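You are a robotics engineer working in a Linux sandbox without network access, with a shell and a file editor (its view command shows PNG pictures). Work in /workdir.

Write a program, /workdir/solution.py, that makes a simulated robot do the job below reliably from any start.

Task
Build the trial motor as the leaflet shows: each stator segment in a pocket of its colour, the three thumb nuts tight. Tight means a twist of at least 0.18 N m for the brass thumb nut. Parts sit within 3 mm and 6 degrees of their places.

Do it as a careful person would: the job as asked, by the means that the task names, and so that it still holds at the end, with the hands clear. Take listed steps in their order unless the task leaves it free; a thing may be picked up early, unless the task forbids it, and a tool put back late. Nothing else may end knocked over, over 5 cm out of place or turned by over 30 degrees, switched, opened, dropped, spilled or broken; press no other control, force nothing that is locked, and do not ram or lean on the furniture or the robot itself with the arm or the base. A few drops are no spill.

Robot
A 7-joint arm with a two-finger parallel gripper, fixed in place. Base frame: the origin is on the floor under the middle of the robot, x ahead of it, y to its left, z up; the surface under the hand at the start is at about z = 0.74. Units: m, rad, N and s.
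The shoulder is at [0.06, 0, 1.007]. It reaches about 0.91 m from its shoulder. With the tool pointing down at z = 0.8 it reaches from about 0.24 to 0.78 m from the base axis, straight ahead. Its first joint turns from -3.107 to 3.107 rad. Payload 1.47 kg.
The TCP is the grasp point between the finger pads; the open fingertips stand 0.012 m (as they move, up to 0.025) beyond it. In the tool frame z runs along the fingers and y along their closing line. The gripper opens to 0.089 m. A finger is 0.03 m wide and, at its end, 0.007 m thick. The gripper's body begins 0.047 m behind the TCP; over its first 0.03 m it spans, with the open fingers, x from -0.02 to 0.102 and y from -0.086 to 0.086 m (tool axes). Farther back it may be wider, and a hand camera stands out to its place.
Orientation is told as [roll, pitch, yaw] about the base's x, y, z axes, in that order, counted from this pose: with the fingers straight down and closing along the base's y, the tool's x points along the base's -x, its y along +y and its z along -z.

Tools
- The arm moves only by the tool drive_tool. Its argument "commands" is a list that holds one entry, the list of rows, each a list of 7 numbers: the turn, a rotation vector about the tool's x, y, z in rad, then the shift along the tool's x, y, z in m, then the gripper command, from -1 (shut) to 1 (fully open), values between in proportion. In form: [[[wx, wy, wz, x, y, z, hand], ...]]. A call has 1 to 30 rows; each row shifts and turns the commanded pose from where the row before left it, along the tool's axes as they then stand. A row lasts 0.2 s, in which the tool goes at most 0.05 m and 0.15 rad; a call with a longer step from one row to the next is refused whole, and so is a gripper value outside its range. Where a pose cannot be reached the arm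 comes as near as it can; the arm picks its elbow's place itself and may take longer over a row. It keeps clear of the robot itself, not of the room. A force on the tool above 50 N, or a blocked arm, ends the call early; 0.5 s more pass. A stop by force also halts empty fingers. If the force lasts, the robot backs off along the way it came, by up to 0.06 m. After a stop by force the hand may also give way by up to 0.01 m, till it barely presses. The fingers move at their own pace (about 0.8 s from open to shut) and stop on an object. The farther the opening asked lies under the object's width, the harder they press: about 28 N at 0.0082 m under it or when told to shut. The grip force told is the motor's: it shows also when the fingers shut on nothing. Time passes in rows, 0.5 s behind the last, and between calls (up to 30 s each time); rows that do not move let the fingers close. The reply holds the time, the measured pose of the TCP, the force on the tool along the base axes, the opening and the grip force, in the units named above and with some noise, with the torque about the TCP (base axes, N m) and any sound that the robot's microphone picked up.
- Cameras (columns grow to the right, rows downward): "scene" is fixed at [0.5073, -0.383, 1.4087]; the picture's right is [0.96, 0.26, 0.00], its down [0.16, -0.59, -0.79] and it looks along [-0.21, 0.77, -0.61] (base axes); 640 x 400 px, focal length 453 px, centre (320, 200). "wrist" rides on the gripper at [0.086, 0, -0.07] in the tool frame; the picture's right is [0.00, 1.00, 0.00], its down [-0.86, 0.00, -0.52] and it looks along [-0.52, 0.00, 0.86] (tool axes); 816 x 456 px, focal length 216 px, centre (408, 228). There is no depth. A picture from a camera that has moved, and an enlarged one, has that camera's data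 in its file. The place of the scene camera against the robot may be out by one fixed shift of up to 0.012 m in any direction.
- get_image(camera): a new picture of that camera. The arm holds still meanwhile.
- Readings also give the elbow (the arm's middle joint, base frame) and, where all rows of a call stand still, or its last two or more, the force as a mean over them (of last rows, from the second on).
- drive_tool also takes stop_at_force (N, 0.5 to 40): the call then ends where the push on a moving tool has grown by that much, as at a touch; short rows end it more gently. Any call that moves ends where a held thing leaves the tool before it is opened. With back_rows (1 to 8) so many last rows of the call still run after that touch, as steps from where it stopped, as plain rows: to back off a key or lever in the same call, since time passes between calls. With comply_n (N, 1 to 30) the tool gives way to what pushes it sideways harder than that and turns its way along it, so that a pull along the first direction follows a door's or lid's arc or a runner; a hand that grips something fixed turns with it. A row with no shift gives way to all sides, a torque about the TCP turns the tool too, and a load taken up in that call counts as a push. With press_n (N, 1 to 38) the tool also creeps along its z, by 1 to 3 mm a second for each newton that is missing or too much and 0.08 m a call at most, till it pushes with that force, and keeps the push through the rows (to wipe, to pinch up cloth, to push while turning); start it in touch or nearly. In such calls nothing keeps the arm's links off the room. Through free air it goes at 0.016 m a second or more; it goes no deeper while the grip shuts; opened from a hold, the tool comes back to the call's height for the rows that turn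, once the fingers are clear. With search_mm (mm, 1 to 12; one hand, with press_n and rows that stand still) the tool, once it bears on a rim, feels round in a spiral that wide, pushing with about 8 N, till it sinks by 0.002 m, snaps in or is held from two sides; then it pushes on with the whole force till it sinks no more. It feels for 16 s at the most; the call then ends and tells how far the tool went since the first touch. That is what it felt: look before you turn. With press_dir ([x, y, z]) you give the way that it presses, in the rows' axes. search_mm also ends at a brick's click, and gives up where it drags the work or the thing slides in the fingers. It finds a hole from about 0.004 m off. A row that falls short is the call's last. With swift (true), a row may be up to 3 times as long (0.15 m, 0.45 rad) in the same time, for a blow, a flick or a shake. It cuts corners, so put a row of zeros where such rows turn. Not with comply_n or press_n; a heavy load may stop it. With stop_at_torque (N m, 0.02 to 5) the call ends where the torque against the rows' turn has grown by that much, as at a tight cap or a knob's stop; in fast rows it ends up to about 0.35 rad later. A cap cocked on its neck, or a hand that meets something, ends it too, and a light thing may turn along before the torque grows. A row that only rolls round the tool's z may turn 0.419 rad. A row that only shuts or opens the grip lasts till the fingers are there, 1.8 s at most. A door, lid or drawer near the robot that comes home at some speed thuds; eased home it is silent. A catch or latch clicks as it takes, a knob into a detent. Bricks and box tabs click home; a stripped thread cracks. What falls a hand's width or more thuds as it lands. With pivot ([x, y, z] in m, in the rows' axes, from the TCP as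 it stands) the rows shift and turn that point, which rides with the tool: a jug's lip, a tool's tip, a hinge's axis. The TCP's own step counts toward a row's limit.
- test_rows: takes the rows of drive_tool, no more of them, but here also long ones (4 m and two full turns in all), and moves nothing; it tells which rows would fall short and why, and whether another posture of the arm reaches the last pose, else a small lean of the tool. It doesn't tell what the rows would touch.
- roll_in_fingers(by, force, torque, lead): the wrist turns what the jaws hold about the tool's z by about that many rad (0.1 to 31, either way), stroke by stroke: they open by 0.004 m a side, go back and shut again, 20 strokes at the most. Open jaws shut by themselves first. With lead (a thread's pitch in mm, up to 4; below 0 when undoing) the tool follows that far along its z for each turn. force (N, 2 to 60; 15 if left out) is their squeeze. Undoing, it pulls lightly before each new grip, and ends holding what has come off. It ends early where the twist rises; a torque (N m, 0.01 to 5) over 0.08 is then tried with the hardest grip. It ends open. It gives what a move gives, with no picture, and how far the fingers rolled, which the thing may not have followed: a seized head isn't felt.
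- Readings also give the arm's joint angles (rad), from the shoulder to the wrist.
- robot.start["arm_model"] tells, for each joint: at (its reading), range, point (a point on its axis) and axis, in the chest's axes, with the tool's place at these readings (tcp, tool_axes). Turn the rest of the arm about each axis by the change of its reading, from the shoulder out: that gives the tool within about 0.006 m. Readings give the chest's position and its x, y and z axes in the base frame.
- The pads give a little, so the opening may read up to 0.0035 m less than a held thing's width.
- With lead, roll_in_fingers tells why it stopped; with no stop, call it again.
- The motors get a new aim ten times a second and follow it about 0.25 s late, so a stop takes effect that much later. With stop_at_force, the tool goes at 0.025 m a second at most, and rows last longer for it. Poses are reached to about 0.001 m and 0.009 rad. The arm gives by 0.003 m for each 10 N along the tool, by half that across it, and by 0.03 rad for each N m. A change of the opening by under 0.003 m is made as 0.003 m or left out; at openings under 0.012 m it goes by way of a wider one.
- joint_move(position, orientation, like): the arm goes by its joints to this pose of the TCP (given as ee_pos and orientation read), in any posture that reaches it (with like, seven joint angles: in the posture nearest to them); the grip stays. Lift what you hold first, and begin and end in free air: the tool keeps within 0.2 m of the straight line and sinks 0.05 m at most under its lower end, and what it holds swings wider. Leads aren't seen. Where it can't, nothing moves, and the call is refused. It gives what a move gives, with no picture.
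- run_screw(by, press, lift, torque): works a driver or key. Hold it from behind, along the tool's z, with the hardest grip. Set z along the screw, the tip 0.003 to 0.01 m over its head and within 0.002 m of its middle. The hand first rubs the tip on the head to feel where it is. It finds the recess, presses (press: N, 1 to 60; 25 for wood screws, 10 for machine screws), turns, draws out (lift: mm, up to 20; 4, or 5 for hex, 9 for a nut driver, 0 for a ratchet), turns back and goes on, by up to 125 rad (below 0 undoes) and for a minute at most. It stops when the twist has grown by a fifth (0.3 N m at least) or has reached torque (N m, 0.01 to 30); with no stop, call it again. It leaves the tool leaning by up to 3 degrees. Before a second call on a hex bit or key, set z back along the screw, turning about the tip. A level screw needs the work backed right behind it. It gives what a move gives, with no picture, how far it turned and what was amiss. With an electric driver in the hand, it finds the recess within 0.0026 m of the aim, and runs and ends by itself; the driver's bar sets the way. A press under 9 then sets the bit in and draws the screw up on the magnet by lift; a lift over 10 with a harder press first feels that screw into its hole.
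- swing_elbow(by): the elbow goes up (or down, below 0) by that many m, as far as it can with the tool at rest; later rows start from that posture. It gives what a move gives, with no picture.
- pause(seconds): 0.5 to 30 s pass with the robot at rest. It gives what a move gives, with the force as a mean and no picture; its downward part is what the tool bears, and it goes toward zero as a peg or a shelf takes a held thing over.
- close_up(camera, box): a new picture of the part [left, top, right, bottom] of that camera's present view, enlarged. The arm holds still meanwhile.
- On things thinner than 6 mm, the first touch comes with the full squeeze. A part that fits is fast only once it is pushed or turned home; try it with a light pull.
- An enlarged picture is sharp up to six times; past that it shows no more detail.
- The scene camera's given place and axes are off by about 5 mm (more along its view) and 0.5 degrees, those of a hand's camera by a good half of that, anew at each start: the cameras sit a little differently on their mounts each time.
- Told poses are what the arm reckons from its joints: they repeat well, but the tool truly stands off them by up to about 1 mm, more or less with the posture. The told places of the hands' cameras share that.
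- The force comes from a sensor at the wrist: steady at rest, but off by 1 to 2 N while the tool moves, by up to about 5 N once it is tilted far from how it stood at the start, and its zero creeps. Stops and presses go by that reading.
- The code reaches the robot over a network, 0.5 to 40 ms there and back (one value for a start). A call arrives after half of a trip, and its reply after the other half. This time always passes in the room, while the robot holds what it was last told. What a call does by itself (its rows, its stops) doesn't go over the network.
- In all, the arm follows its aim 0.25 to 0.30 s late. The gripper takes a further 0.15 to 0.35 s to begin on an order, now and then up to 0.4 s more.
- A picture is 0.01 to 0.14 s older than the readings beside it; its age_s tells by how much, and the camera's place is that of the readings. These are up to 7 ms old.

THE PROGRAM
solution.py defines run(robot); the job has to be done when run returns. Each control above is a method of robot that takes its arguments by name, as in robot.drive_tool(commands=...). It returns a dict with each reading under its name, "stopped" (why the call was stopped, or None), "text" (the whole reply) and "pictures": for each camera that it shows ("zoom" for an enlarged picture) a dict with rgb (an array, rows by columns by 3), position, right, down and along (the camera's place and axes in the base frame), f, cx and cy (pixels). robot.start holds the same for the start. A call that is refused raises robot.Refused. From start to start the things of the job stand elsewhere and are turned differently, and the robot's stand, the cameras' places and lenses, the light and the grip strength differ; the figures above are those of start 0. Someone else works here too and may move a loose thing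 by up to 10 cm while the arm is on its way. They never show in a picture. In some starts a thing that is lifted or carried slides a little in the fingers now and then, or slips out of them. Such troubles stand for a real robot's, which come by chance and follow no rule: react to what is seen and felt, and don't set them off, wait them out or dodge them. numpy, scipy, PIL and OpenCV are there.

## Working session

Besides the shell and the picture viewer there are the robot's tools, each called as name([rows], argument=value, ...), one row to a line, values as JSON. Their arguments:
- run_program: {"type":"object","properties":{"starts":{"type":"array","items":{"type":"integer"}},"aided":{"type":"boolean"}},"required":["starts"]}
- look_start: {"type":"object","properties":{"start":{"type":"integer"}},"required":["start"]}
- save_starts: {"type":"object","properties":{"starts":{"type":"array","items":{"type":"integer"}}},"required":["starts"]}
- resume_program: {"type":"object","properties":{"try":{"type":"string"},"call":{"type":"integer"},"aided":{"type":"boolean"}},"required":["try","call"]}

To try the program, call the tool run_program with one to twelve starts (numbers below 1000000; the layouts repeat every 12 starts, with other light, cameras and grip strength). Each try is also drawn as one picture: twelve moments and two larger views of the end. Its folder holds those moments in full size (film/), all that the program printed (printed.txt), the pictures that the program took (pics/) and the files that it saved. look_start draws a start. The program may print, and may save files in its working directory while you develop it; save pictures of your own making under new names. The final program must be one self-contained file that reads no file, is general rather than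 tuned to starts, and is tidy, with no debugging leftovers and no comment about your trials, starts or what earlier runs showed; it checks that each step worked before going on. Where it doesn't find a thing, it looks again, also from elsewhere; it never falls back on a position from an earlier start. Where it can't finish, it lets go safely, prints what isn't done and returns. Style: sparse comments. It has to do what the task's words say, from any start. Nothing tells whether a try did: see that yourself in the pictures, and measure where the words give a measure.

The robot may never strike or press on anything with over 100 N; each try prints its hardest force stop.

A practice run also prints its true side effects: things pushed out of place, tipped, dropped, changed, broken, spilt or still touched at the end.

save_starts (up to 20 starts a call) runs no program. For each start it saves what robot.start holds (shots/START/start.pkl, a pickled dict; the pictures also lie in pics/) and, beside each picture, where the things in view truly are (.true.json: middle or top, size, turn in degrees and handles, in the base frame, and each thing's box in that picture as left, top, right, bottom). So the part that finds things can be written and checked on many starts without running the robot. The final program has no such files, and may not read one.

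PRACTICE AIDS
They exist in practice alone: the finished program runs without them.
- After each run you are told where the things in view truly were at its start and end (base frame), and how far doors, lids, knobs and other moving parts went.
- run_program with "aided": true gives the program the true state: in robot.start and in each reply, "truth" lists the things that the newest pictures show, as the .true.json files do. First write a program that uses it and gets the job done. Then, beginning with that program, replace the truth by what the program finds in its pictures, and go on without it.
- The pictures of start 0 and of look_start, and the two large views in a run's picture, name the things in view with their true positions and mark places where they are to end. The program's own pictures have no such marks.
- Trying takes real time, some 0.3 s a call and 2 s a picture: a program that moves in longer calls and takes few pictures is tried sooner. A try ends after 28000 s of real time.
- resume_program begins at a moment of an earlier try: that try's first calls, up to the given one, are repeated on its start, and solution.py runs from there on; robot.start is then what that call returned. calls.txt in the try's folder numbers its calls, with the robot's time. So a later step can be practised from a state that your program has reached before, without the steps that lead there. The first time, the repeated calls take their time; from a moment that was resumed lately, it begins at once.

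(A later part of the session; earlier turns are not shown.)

```bash
cd /workdir; ls; ls dev; wc -l src/*; cat dev/build.sh
```

```text
__pycache__
dev
pics
runs
shots
solution.py
src
start0
v
arm1.py
ba1.py
ba2.py
base0.py
build.sh
cal4.npy
cal5.npy
cal_0.npy
cal_13.npy
cal_14.npy
cal_16.npy
cal_20.npy
cal_21.npy
drop.py
e1.py
e2.py
e3.py
e4.py
ed.py
ev.sh
leaf.py
lib.py
log.py
m1.py
m2.py
m3.py
mont.py
off.py
old
p0.py
p1.py
reach.py
resume.sh
shots.py
t1.py
t10.py
t11.py
t12.py
t13.py
t14.py
t15.py
t16.py
t17.py
t18.py
t19.py
t2.py
t20.py
t21.py
t3.py
t4.py
t5.py
t6.py
t7.py
t8.py
t9.py
topple.py
vis0.py
   91 src/a_head.py
  298 src/b_shapes.py
  191 src/c_view.py
  243 src/d_kinds.py
   51 src/e_calib.py
  189 src/f_arm.py
  303 src/g_bench.py
  240 src/h_handling.py
  258 src/z_job.py
 1864 total
#!/bin/bash
# usage: build.sh [extra.py ...]
cd /workdir
cat src/[a-z]_*.py "$@" > solution.py
python3 -m py_compile solution.py && wc -l solution.py
```

```bash
cd /workdir; cat src/a_head.py src/b_shapes.py src/c_view.py
```

```text
"""Builds the trial motor step by step as its leaflet shows, guided by the wrist camera and by touch."""
import re
from contextlib import suppress
from dataclasses import dataclass, replace

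import cv2
import numpy as np
from scipy.ndimage import gaussian_filter1d, maximum_filter1d
from scipy.optimize import least_squares
from scipy.spatial import ConvexHull, cKDTree
from scipy.spatial.distance import cdist
from scipy.spatial.transform import Rotation

MM = 1e-3
TAU = 2 * np.pi
EX, EY, UP = np.eye(3)
FLAT = np.array([1., 1., 0.])
DOWN = np.diag([-1., 1., -1.])
TABLE_GUESS = .74
CAMERA_AT = np.array([.086, 0., -.07])


class Trouble(Exception):
    """A step did not work out."""


class Missing(Exception):
    """A part is nowhere to be seen."""


def rot(v):
    return Rotation.from_rotvec(np.asarray(v, float)).as_matrix()


def rotvec(R):
    return Rotation.from_matrix(R).as_rotvec()


def norm(v):
    return np.linalg.norm(v, axis=-1)


def unit(v):
    return v / np.maximum(norm(v), 1e-12)[..., None]


def wrap(a, period=TAU):
    return (a + period / 2) % period - period / 2


def heading(a):
    return np.stack([np.cos(a), np.sin(a), np.zeros_like(a, float)], -1)


def bearing_of(v):
    return np.arctan2(v[1], v[0])


@dataclass
class Pose:
    p: np.ndarray
    R: np.ndarray

    def __matmul__(self, other):
        return Pose(self.p + self.R @ other.p, self.R @ other.R)

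    def __call__(self, points):
        return np.asarray(points) @ self.R.T + self.p

    def __add__(self, shift):
        return Pose(self.p + shift, self.R)

    def inv(self):
        return Pose(-self.R.T @ self.p, self.R.T)

    @property
    def yaw(self):
        return bearing_of(self.R[:, 0])

    @property
    def tilt(self):
        return np.arccos(min(1., abs(self.R[2, 2])))


def upright(p, yaw=0.):
    return Pose(np.array(p, float), rot(yaw * UP))


ORIGIN = upright([0, 0, 0])


# ---------------------------------------------------------------- outlines of the parts
# An outline has a row for each edge sample: point, tangent, outward direction, and the mix of
# (red, green, blue, chroma) that is higher inside than outside; all zero takes either sense.

ANY = np.zeros(4)
LIGHT = np.array([.4, .2, .4, 0.])
GREY = np.array([.9, -.6, .4, -.5])
VIVID = np.array([0., 0., 0., 1.])
BRASS = np.array([1., 0., -.8, 0.])
STEEL = np.array([-.5, 0., .8, -.5])
PAINT = {'red': np.array([.8, -1., .2, 0.]), 'yellow': np.array([.4, .5, -.9, 0.]),
         'blue': np.array([-.5, -.4, .9, 0.])}
STUD_RADIUS = .067
POCKET_RADIUS = .0409
THIRDS, NINTHS = np.arange(3) * TAU / 3, np.arange(9) * TAU / 9
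LEAFLET_WIDTH, LEAFLET_LENGTH, LEAFLET_SLOPE = .42, .297, np.radians(62)


def samples(P, T, N, mix):
    return np.hstack([np.broadcast_to(x, (len(P), x.shape[-1])) for x in (P, T, N, mix)])


def line(a, b, outward, mix, step=1.6):
    a, b = np.array(a) * MM, np.array(b) * MM
    n = max(2, round(norm(b - a) / step / MM))
    return samples(a + np.outer((np.arange(n) + .7) / (n + .4), b - a), unit(b - a), np.array(outward, float), mix)


def polygon(corners, z, mix, step=1.6):
    c = np.c_[corners, np.full(len(corners), z)]
    return np.vstack([line(a, b, unit(np.cross(b - a, UP)), mix, step) for a, b in zip(c, np.roll(c, -1, 0))])


def arc(r, z, mix, n=36, about=0., half=np.pi, x=0.):
    a = about + half * ((np.arange(n) + .5) * 2 / n - 1)
    return samples((r * heading(a) + [x, 0, z]) * MM, heading(a + TAU / 4), heading(a), mix)


def flanks(r, z0, z1, eye, mix, step=1.6):
    off = np.arccos(min(1., r * MM / max(norm(eye[:2]), 1e-6)))
    out = [heading(bearing_of(eye) + s * off) for s in (-1, 1)]
    return [line(r * d + z0 * UP, r * d + z1 * UP, d, mix, step) for d in out] if off > .9 else []


def moved(rows, pose):
    return np.hstack([pose(rows[:, :3]), rows[:, 3:6] @ pose.R.T, rows[:, 6:9] @ pose.R.T, rows[:, 9:]])


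def turned(rows, a):
    return moved(rows, upright([0, 0, 0], a))


def unhidden(rows, eye, r, top):
    """Drops the samples that lie behind a cylinder round the part's axis."""
    P = rows[:, :3]
    d = (eye - P) * (np.maximum(top * MM - P[:, 2], 0) / np.maximum(eye[2] - P[:, 2], 1e-6))[:, None]
    t = np.clip(-(P * d * FLAT).sum(1) / np.maximum((d * d * FLAT).sum(1), 1e-12), 0, 1)
    return rows[(norm((P + t[:, None] * d) * FLAT) > r * MM) | (P[:, 2] >= top * MM)]


def half_width(y):
    return 13.25 + .364 * y


def segment_outline(colour):
    mix = PAINT[colour]
    caps = [[(-half_width(a), a), (half_width(a), a), (half_width(b), b), (-half_width(b), b)]
            for a, b in ((5.2, 15), (-15, -10.5))]
    tops = [polygon(c, 44, mix) for c in caps]

    def outline(eye):
        rows = list(tops)
        for s in (-1, 1):
            if (eye - [s * .01325, 0, 0]) @ [s * .94, -.342, 0] > .3 * norm(eye - .04 * UP):
                for a, b in ((7, 15), (-15, -12.2)):
                    for z, m in ((36, mix), (0, ANY)):
                        rows.append(line([s * half_width(a), a, z], [s * half_width(b), b, z], -UP, m))
                for y, out in ((6.7, 1), (-12, -1)):
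                    rows.append(line([s * half_width(y), y, 2], [s * half_width(y), y, 35], out * EY, mix, 4))
        return np.vstack(rows)
    return outline


class Wedge:
    """A block of a segment, with the edges of its faces; the faces named in joined lie against other blocks."""
    FACES = {'in': (0, 1, 5, 4), 'out': (2, 3, 7, 6), 'left': (3, 0, 4, 7), 'right': (1, 2, 6, 5),
             'foot': (3, 2, 1, 0), 'top': (4, 5, 6, 7)}

    def __init__(self, ys, zs, mix, joined=(), inset=0., step=2.):
        corners = np.array([(s * (half_width(y) - inset), y, z) for z in zs
                            for s, y in ((-1, ys[0]), (1, ys[0]), (1, ys[1]), (-1, ys[1]))])
        faces = list(self.FACES.values())
        self.normals = np.array([unit(np.cross(*np.diff(corners[list(f[:3])], axis=0))) for f in faces])
        self.levels = (self.normals * corners[[f[0] for f in faces]]).sum(1) * MM
        self.free = np.array([name not in joined for name in self.FACES])
        rows, self.sides = [], []
        for i, face in enumerate(faces):
            for a, b in zip(face, face[1:] + face[:1]):
                j = next(k for k, other in enumerate(faces) if k != i and a in other and b in other)
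                if mix.any() or self.free[j]:
                    rows.append(line(corners[a], corners[b], unit(np.cross(corners[b] - corners[a], self.normals[i])), mix, step))
                    self.sides += [(i, j)] * len(rows[-1])
        self.rows, self.sides = np.vstack(rows), np.array(self.sides)

    def outline(self, eye):
        facing = self.normals @ eye - self.levels
        front = self.free & (facing > .12 * norm(eye))
        return self.rows[front[self.sides[:, 0]] & ~front[self.sides[:, 1]]]

    def hides(self, P, eye):
        rate = (eye - P) @ self.normals.T
        t = (self.levels - .3 * MM - P @ self.normals.T) / (rate + 1e-12)
        return np.where(rate < 0, t, 0).max(1) < np.where(rate > 0, t, 1).min(1)


def fallen_segment_outline(colour):
    mix = PAINT[colour]
    blocks = [Wedge((5.2, 15), (36, 44), mix, ['foot']), Wedge((-15, -10.5), (36, 44), mix, ['foot']),
              Wedge((5.2, 6.7), (0, 36), mix, ['top', 'out'], step=4), Wedge((-12, -10.5), (0, 36), mix, ['top', 'in'], step=4),
              Wedge((6.7, 15), (0, 36), ANY, ['top', 'in'], step=3), Wedge((-15, -12), (0, 36), ANY, ['top', 'out'], step=3)]
    coil = Wedge((-10.5, 5.2), (3, 41), ANY, inset=1.5)

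    def outline(eye):
        rows = np.vstack([b.outline(eye) for b in blocks])
        return rows[~np.any([b.hides(rows[:, :3], eye) for b in blocks + [coil]], 0)]
    return outline


def bearing_outline(eye):
    return np.vstack([arc(13.1, 16, -LIGHT, 48), arc(8.8, 16, LIGHT, 28),
                      arc(15.8, 15.8, GREY, 20, bearing_of(-eye), 1.5)])


def spacer_outline(eye):
    near, steep = bearing_of(eye), norm(eye[:2]) < .012
    rows = [arc(7.4, 15.6, LIGHT, 22, near + np.pi, 1.5), arc(3.6, 14.7, -LIGHT, 8, near + np.pi, 1.2),
            arc(7.45, 15.6 if steep else .4, LIGHT, 22, near, 1.4)]
    return np.vstack(rows + flanks(7.5, 1, 15, eye, LIGHT, 2.5))


def rotor_outline(eye):
    if norm(eye[:2]) < .035 and eye[2] < .215:
        return np.vstack([unhidden(arc(22.5, 50, np.array([-.7, 2., -1.3, 0.]), 140), eye, 6.5, 118), arc(6, 117, STEEL, 16)])
    disc = unhidden(arc(22.5, 50, BRASS, 64), eye, 7, 118)
    over = min(110., 50 + 15 * max(eye[2] - .05, .01) / max(norm(eye[:2]), .01))
    return np.vstack([disc, arc(5.1, 118, ANY, 10, bearing_of(-eye), 1.5)]
                     + flanks(6, 51, over, eye, -BRASS, max(2., (over - 50) / 8)))


def behind_drum(P, eye, r, z0, z1):
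    d = eye - P
    t0, t1 = np.sort((np.array([[z0 + .3], [z1 - .3]]) * MM - P[:, 2]) / (d[:, 2] + 1e-12), 0).clip(0, 1)
    t = np.clip(-(P * d * FLAT).sum(1) / (d * d * FLAT).sum(1).clip(1e-12), t0, t1)
    return (t1 > t0) & (norm((P + t[:, None] * d) * FLAT) < (r - .3) * MM)


def turned_outline(drums, bore, mix, step=1.5):
    """The outline from any side of a part that is a stack of drums, each given by its radius and its two ends."""
    def outline(eye):
        rows = []
        for r, z0, z1 in drums:
            rows += flanks(r, z0 + .5, z1 - .5, eye, mix, step)
            for z, out in ((z0, -1), (z1, 1)):
                rim = arc(r, z, mix, round(TAU * r / step))
                side, face = ((eye - rim[:, :3]) * rim[:, 6:9]).sum(1) > 0, (eye[2] - z * MM) * out > 0
                rim[:, 8] = out
                rim[side & face, 9:] = ANY
                rows.append(rim[side | face])
        rows = np.vstack(rows)
        P = rows[:, :3]
        rows[np.any([behind_drum(P, 2 * P - eye, *d) for d in drums], 0), 9:] = ANY
        holes = [arc(bore, z - .5 * out, -mix, 14) for z, out in ((drums[0][1], -1), (drums[-1][2], 1))
                 if (eye[2] - z * MM) * out > .4 * norm(eye)]
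        return np.vstack([rows[~np.any([behind_drum(P, eye, *d) for d in drums], 0)]] + holes)
    return outline


nut_outline = turned_outline([(7.6, 0, 6.1), (13.35, 6.1, 15.7)], 3.3, BRASS)
shaded_nut_outline = turned_outline([(7.6, 0, 5.7), (12.85, 5.7, 16)], 4., BRASS)


def mirror_band(eye, r, z0, z1, step, ends, half=.85):
    """A lying drum of polished steel mirrors the table, but for a band that lies between the eye and the sky."""
    middle = bearing_of(unit(eye * FLAT) - EX)
    rows = [line(r * heading(a) + (z0 + 1) * UP, r * heading(a) + (z1 - 1) * UP, heading(a + s * TAU / 4), GREY, step)
            for s in (-1, 1) for a in [middle + s * half]]
    for z, out in ends:
        rows.append(arc(r, z, GREY, int(r) // 3 * 2 + 1, middle, .9 * half))
        rows[-1][:, 6:9] = out * UP
    return np.vstack(rows)


def fallen_rotor_outline(eye):
    body = mirror_band(eye, 24, 20, 50, 2.5, [(20, -1), (50, 1)])
    body = body[abs(body[:, :3] @ unit(np.cross(eye, UP))) > .0065]
    shaft = np.vstack([mirror_band(eye, 6, 52, 118, 3.5, [(118, 1)]), mirror_band(eye, 6, 0, 18, 3.5, [(0, -1)])])
    hidden = .024 * (eye[2] - .035) / norm(eye[:2])
    return np.vstack([body, shaft[(shaft[:, 2] > .05 + max(0., -hidden)) | (shaft[:, 2] < .02 - max(0., hidden))]])


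def fallen_bearing_outline(eye):
    seal = [arc(13.1, 15.5 if eye[2] > 0 else .5, -LIGHT, 16)] if abs(eye[2] - .008) > .25 * norm(eye) else []
    return np.vstack([mirror_band(eye, 16, 0, 16, 3, [(.15, -1), (15.85, 1)], .95)] + seal)


def silhouette(r, height, eye, mix, n, half=np.pi, hole=False):
    """The edge of a plate round a stud's place, which is its top edge on the far side."""
    rows = arc(r, 0, mix, n, 0, half, STUD_RADIUS / MM)
    rows[:, 2] = height * MM * ((((eye - rows[:, :3]) * rows[:, 6:9]).sum(1) < 0) != hole)
    return rows


def thrice(third, eye):
    return np.vstack([turned(third(rot(-a * UP) @ eye), a) for a in THIRDS])


def ring_outline(eye):
    tracks = [arc(r + 1.56 * s, 11.1, s * BRASS, 5, 0, .85) for r in (35.9, 41.9, 47.9) for s in (-1, 1)]
    post = turned(arc(3.25, 16.9, np.array([0., 1., -.3, 0.]), 12, x=42), TAU / 6)
    rows = thrice(lambda e: np.vstack(tracks + [post, silhouette(9, 3.3, e, np.array([0., -1., 0., 0.]), 12, 2.)]), eye)
    return unhidden(rows, eye, 53, 11)


def shield_outline(eye):
    def arm(e):
        sides = [line([27, 8 * s, z], [55, 8 * s, z], s * EY, GREY, 5) for s in (-1, 1) for z in [6 * (s * e[1] < .008)]]
        return np.vstack(sides + [silhouette(9.75, 5.9, e, GREY, 16, 2.),
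                                  arc(3.5, 6, -LIGHT, 8, bearing_of(e - STUD_RADIUS * EX), 1.5, STUD_RADIUS / MM)])
    far = bearing_of(-eye)
    return np.vstack([unhidden(thrice(arm, eye), eye, 22, 18), arc(22, 17.6, LIGHT, 12, far, 1.3),
                      arc(17.5, 18, ANY, 12, far + np.pi, 1.2), arc(16.45, 16.7, ANY, 12, far, 1.2)])


def black_square(half, z):
    """The edges of a plate that lie on the far side, where its top borders on the table."""
    rows = polygon(half * np.array([(-1, -1), (1, -1), (1, 1), (-1, 1)]), z, np.array([0., -1., 0., 0.]), 6)
    return lambda eye: rows[((eye - rows[:, :3]) * rows[:, 6:9]).sum(1) < 0]


plate_outline, stand_base_outline = black_square(90, 10), black_square(35, 5)


def stand_outline(eye):
    return np.vstack([arc(22, 27.5, LIGHT, 30, bearing_of(-eye), 1.6), arc(6.9, 27, -LIGHT, 12), stand_base_outline(eye)])


RIM_MARKS = np.vstack([turned(polygon([(58.1, -10), (63, -10), (63, 10), (58.1, 10)], 44.3, VIVID, 4), k * TAU / 9)
                       for k in range(9)])
FLOOR_MARKS = np.vstack([turned(polygon([(36.1, -6.9), (49.8, -6.9), (49.8, 6.9), (36.1, 6.9)], 30.3, VIVID, 5), k * TAU / 9)
                         for k in range(9)])


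def housing_outline(eye):
    P = FLOOR_MARKS[:, :3]
    at_rim = P + (eye - P) * (.044 - P[:, 2:]) / (eye[2] - P[:, 2:])
    clear = (norm(at_rim[:, :2]) < .055) & (norm((at_rim - P)[:, :2]) < .009)
    return np.vstack([RIM_MARKS, FLOOR_MARKS[clear], arc(64.1, 44, LIGHT, 40, bearing_of(-eye), 1.4)])


def stud_outline(eye):
    return thrice(lambda e: np.vstack([arc(6.5, 43, LIGHT, 12, 0, 1.2, 67), arc(2, 108.5, ANY, 6, x=67)]), eye)


LEAFLET_RISE = LEAFLET_LENGTH * np.array([0, np.cos(LEAFLET_SLOPE), np.sin(LEAFLET_SLOPE)])
LEAFLET_EDGE = np.vstack([line(-LEAFLET_WIDTH / 2 / MM * EX, LEAFLET_WIDTH / 2 / MM * EX, -EY, GREY, 15)]
                         + [line(x * EX, x * EX + .4 * LEAFLET_RISE / MM, np.sign(x) * EX, GREY, 15)
                            for x in (-LEAFLET_WIDTH / 2 / MM, LEAFLET_WIDTH / 2 / MM)])


# ---------------------------------------------------------------- the room that things take, as surface points

def drum(r, z0, z1, x=0., hollow=0.):
    circles = [(q, z1) for q in np.arange(r, hollow, -4)] + [(r, z) for z in np.arange(z0, z1, 6)]
    return np.vstack([arc(q, z, ANY, 4 * int(.36 * q + 1), x=x)[:, :3] for q, z in circles])


def sheet(corner, a, b, step):
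    u, v = np.meshgrid(*(np.linspace(0, 1, int(norm(np.array(e)) / step) + 2) for e in (a, b)))
    return (np.array(corner) + np.outer(u, a) + np.outer(v, b)) * MM


def threefold(points):
    return np.vstack([points @ rot(a * UP).T for a in THIRDS])


SEGMENT_BODY = np.array([(u * half_width(y), y, z) for y in np.linspace(-15, 15, 8) for u in np.linspace(-1, 1, 8)
                         for z in np.linspace(0, 44, 9) if abs(u) == 1 or abs(y) == 15 or z in (0, 44)]) * MM
RING_BODY = np.vstack([drum(53, 0, 11, hollow=28), threefold(drum(9, 0, 4, 67)), threefold(drum(3.3, 11, 17, -42))])
SHIELD_BODY = np.vstack([drum(22, 0, 18), threefold(np.vstack([
    drum(9.8, 0, 6, 67), sheet([22, -8, 6], 36 * EX, 16 * EY, 5), sheet([22, -2, 11], 22 * EX, 4 * EY, 5)]))])
HOUSING_BODY = np.vstack([drum(64, 10, 44, hollow=55), threefold(drum(3, 44, 108.5, 67)), threefold(drum(6.5, 25, 43, 67))])
NUT_BODY = np.vstack([drum(7.8, 0, 0), drum(13.4, 6, 15.6)])
ROTOR_BODY = np.vstack([drum(6, 0, 118), drum(24, 20, 50), drum(24, 20, 20)])
STAND_BODY = np.vstack([drum(22, 5, 28), sheet([-35, -35, 7], 70 * EX, 70 * EY, 5)])
PLATE_BODY = sheet([-90, -90, 10], 180 * EX, 180 * EY, 6)
LEAFLET_BODY = sheet(-LEAFLET_WIDTH / 2 / MM * EX, LEAFLET_WIDTH / MM * EX, LEAFLET_RISE / MM, 9)


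# ---------------------------------------------------------------- pictures

class View:
    """A picture with its camera, corrected for the mount's error and the colour cast."""

    def __init__(self, pic, mount=np.zeros(6), gain=1.):
        self.img = pic['rgb']
        self.size = np.array(self.img.shape[1::-1])
        self.f, self.c = pic['f'], np.array([pic['cx'], pic['cy']]) - .5
        u, _, v = np.linalg.svd(np.array([pic['right'], pic['down'], pic['along']]).T)
        self.told = Pose(np.array(pic['position'], float), u @ v)
        self.screens, self.least_shown = (), .45
        self.remount(mount)
        self.recolour(gain)

    def recolour(self, gain):
        rgb = self.img[..., :3] * np.float32(gain)
        self.img = np.dstack([rgb, np.ptp(rgb, axis=2)]).astype(np.float32)
        self.masks = classify(self.img)

    def remount(self, mount):
        self.cam = self.told @ Pose(mount[:3], rot(mount[3:6]))
        self.eye = self.cam.p

    def project(self, P):
        q = (P - self.eye) @ self.cam.R
        return self.f * q[..., :2] / np.maximum(q[..., 2:], 1e-3) + self.c

    def at_height(self, uv, z):
        uv = np.asarray(uv, float)
        d = np.concatenate([(uv - self.c) / self.f, np.ones(uv.shape[:-1] + (1,))], -1) @ self.cam.R.T
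        return self.eye + d * (z - self.eye[2]) / np.minimum(d[..., 2:], -.05)

    def pixel(self, P):
        return max((P - self.eye) @ self.cam.R[:, 2], .02) / self.f

    def colours(self, uv, img=None):
        m = uv.reshape(-1, uv.shape[-2], 2).astype(np.float32)
        out = cv2.remap(self.img if img is None else img, m, None, cv2.INTER_LINEAR, borderMode=cv2.BORDER_REPLICATE)
        return out.reshape(*uv.shape[:-1], -1)

    def shows(self, P, margin=3):
        """Which points lie in the picture and not behind the hand."""
        uv = self.project(P)
        ok = ((uv > margin) & (uv < self.size - 1 - margin)).all(-1)
        for frame, lo, hi in self.screens:
            e = frame(self.eye)
            d = frame(P) - e + 1e-12
            a, b = (lo - e) / d, (hi - e) / d
            enter, leave = np.minimum(a, b).max(-1), np.maximum(a, b).min(-1)
            ok &= (enter > leave) | (enter > 1) | (leave < 0)
        return ok

    def place(self, outline, pose):
        rows = outline(pose.inv()(self.eye))
        P = pose(rows[:, :3])
        uv = self.project(P)
        t = unit(self.project(P + 1e-4 * rows[:, 3:6] @ pose.R.T) - uv)
        n = t[:, ::-1] * [1, -1]
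        n *= np.sign(((self.project(P + 1e-4 * rows[:, 6:9] @ pose.R.T) - uv) * n).sum(1) + 1e-12)[:, None]
        return rows, P, uv, n

    def search(self, outline, poses, span, step):
        """Coarse match: slides each pose over a square of the table plane and gives the best."""
        g = np.arange(-span, span + step / 2, step)
        shifts = np.stack(np.meshgrid(g, g, [0.]), -1).reshape(-1, 3)
        gap = max(1.2, .8 * step / self.pixel(poses[0].p))
        img = cv2.GaussianBlur(self.img, (0, 0), gap / 2) if gap > 2 else self.img
        best = (-1., poses[0])
        for pose in poses:
            rows, P, uv, n = self.place(outline, pose)
            keep = np.flatnonzero(self.shows(P))[::1 + len(P) // 130]
            if len(keep) < 8:
                continue
            at, mix = self.project(P[keep] + shifts[:, None]), rows[keep, 9:]
            d = self.colours(at - gap * n[keep], img) - self.colours(at + gap * n[keep], img)
            score = np.tanh(contrast(d, mix) / 30).sum(1) / max(len(keep), .6 * min(len(P), 130))
            if score.max() > best[0]:
                best = (score.max(), pose + shifts[score.argmax()])
        return best

    def stands_out(self, outline, pose):
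        """The share of an outline that has grey just inside and the table just outside."""
        _, P, uv, n = self.place(outline, pose)
        step = n * .003 / self.pixel(pose.p)
        inside, outside = (self.colours(uv + s * step, self.masks[m].astype(np.float32))[:, 0] for s, m in ((-1, 'neutral'), (1, 'table')))
        shown = self.shows(P)
        return (inside * outside)[shown].sum() / max(shown.sum(), .8 * len(P))

    def edges(self, outline, pose, reach):
        """Finds the picture's edge across each visible sample."""
        rows, P, uv, n = self.place(outline, pose)
        total, keep = len(P), self.shows(P)
        rows, uv, n = rows[keep], uv[keep], n[keep]
        if len(uv) < 8:
            return None
        reach = max(1.5, reach / self.pixel(pose.p))
        s = np.arange(-np.ceil(reach) - 3, np.ceil(reach) + 3.1, .5)
        across = uv[:, None] + s[:, None] * n[:, None]
        profile = sum(self.colours(across + k * (n[:, ::-1] * [1, -1])[:, None]) for k in (-1.2, 0, 1.2)) / 3
        drop = -6 * gaussian_filter1d(profile, 1.8, axis=1, order=1, mode='nearest')
        force = contrast(drop.transpose(1, 0, 2), rows[:, 9:]).T
        peak = (force >= np.roll(force, 1, 1)) & (force > np.roll(force, -1, 1)) & (force > 7) & (abs(s) <= reach)
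        i = (peak * np.sqrt(abs(force)) * np.exp(-(s / reach) ** 2)).argmax(1).clip(1, len(s) - 2)
        k = np.arange(len(i))
        a, b, c = force[k, i - 1], force[k, i], force[k, i + 1]
        offset = s[i] + .25 * np.clip((a - c) / np.minimum(a - 2 * b + c, -1e-6), -2, 2)
        ok = peak[k, i]
        return rows[ok, :3], (uv + offset[:, None] * n)[ok], n[ok], max(len(uv), self.least_shown * total)


def contrast(d, mix):
    signed = (d * mix).sum(-1)
    return signed if mix.any(1).all() else np.where(mix.any(1), signed, .6 * norm(d[..., :3]))


def refine(views, outline, pose, slack, reaches=(2.5, 1.2, .7), frame=np.eye(3)):
    """Fits a pose to the edges; slack is how far it may stray along and about the axes of frame."""
    start, x, slack, score = pose, np.zeros(6), np.array(slack, float), 0.
    for reach in reaches:
        found = [(v, e) for v in views for e in [v.edges(outline, pose, reach * MM)] if e and len(e[0]) > 5]
        if not found:
            return 0., pose
        for _ in range(4):
            H, g, hits = np.eye(6), -x, 0
            for view, (P, uv, n, _) in found:
                W = pose(P)
                q = (W - view.eye) @ view.cam.R
                miss = ((uv - view.project(W)) * n).sum(1)
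                grad = np.c_[n, -(n * q[:, :2]).sum(1) / q[:, 2]] * (view.f / q[:, 2:]) @ view.cam.R.T
                J = np.hstack([grad @ frame, np.cross(W - pose.p, grad) @ frame]) * slack
                fine = max(.7, .3 * MM / view.pixel(pose.p))
                scale = max(.6 * fine, reach * MM / view.pixel(pose.p) / 3.5)
                w = 1 / (1 + (miss / scale) ** 2) ** 2 / fine ** 2
                H, g = H + J.T @ (J * w[:, None]), g + J.T @ (w * miss)
                hits += (abs(miss) < 1.3 * fine).sum()
            x = x + np.linalg.solve(H, g)
            pose = Pose(start.p + frame @ (x * slack)[:3], rot(frame @ (x * slack)[3:]) @ start.R)
        score = hits / sum(e[3] for _, e in found)
    return score, pose


def classify(img):
    r, g, b, chroma = np.moveaxis(img, -1, 0)
    top = np.maximum(np.maximum(r, g), b)
    green = (g > 1.18 * r) & (g > 1.08 * b)
    warm = (r > 60) & (r > .98 * g) & (g - b > .15 * r)
    return {'table': green, 'other': ~green,
            'red': (r > 60) & (g < .52 * r) & (abs(g - b) < .15 * r),
            'blue': (b > 60) & (b > 1.45 * r) & (b > 1.2 * g),
            'yellow': warm & (g > .58 * r) & (g - b > .26 * r),
            'copper': warm & (g < .62 * r),
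            'pale': ~green & (chroma < .24 * top) & (top > 105),
            'neutral': ~green & (chroma < .24 * top + 6)}


def blobs(view, mask, z):
    """Gives the middle, the deepest point and the length of each patch, taken to lie at height z."""
    out = []
    for contour in cv2.findContours(mask.astype(np.uint8), cv2.RETR_LIST, cv2.CHAIN_APPROX_NONE)[0]:
        if len(contour) < 10 or cv2.contourArea(contour, True) > -12:
            continue
        P = view.at_height(contour[:, 0], z)
        (x, y), r = cv2.minEnclosingCircle(P[:, :2].astype(np.float32) * 1000)
        corner = contour[:, 0].min(0) - 1
        filled = np.zeros((np.ptp(contour[:, 0], axis=0) + 3)[::-1], np.uint8)
        cv2.drawContours(filled, [contour - corner], 0, 1, -1)
        deepest = cv2.minMaxLoc(cv2.distanceTransform(filled, cv2.DIST_L2, 5))[3] + corner
        out.append((np.array([x * MM, y * MM, z]), view.at_height(deepest, z), 2 * r * MM))
    return out


def novelty(before, now, z, wanted):
    """The pixels of the largest thing that has appeared between two pictures from one place."""
    pixels = np.stack(np.meshgrid(*map(np.arange, now.size)), -1)
    P = now.at_height(pixels, z)
    old, new = (cv2.GaussianBlur(img[..., :3], (0, 0), 1.2) for img in (before.colours(before.project(P)), now.img))
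    small, large = np.ones((3, 3), np.uint8), np.ones((9, 9), np.uint8)
    change = np.maximum(new - cv2.dilate(old, small, iterations=2), cv2.erode(old, small, iterations=2) - new).max(-1)
    mask = (change > 18) & ~now.masks['table'] & wanted(P) & now.shows(P) & before.shows(P)
    mask = cv2.morphologyEx(mask.astype(np.uint8), cv2.MORPH_OPEN, small)
    labels = cv2.connectedComponents(cv2.dilate(mask, large, iterations=2))[1] * mask
    return pixels[labels == 1 + np.bincount(labels.ravel(), minlength=2)[1:].argmax()]


def level_of(pixels, view, other, levels):
    """The height at which a patch of one picture looks most like the other picture."""
    seen = view.colours(pixels)
    return min(levels, key=lambda z: np.minimum(norm(other.colours(other.project(view.at_height(pixels, z))) - seen), 60).mean())
```

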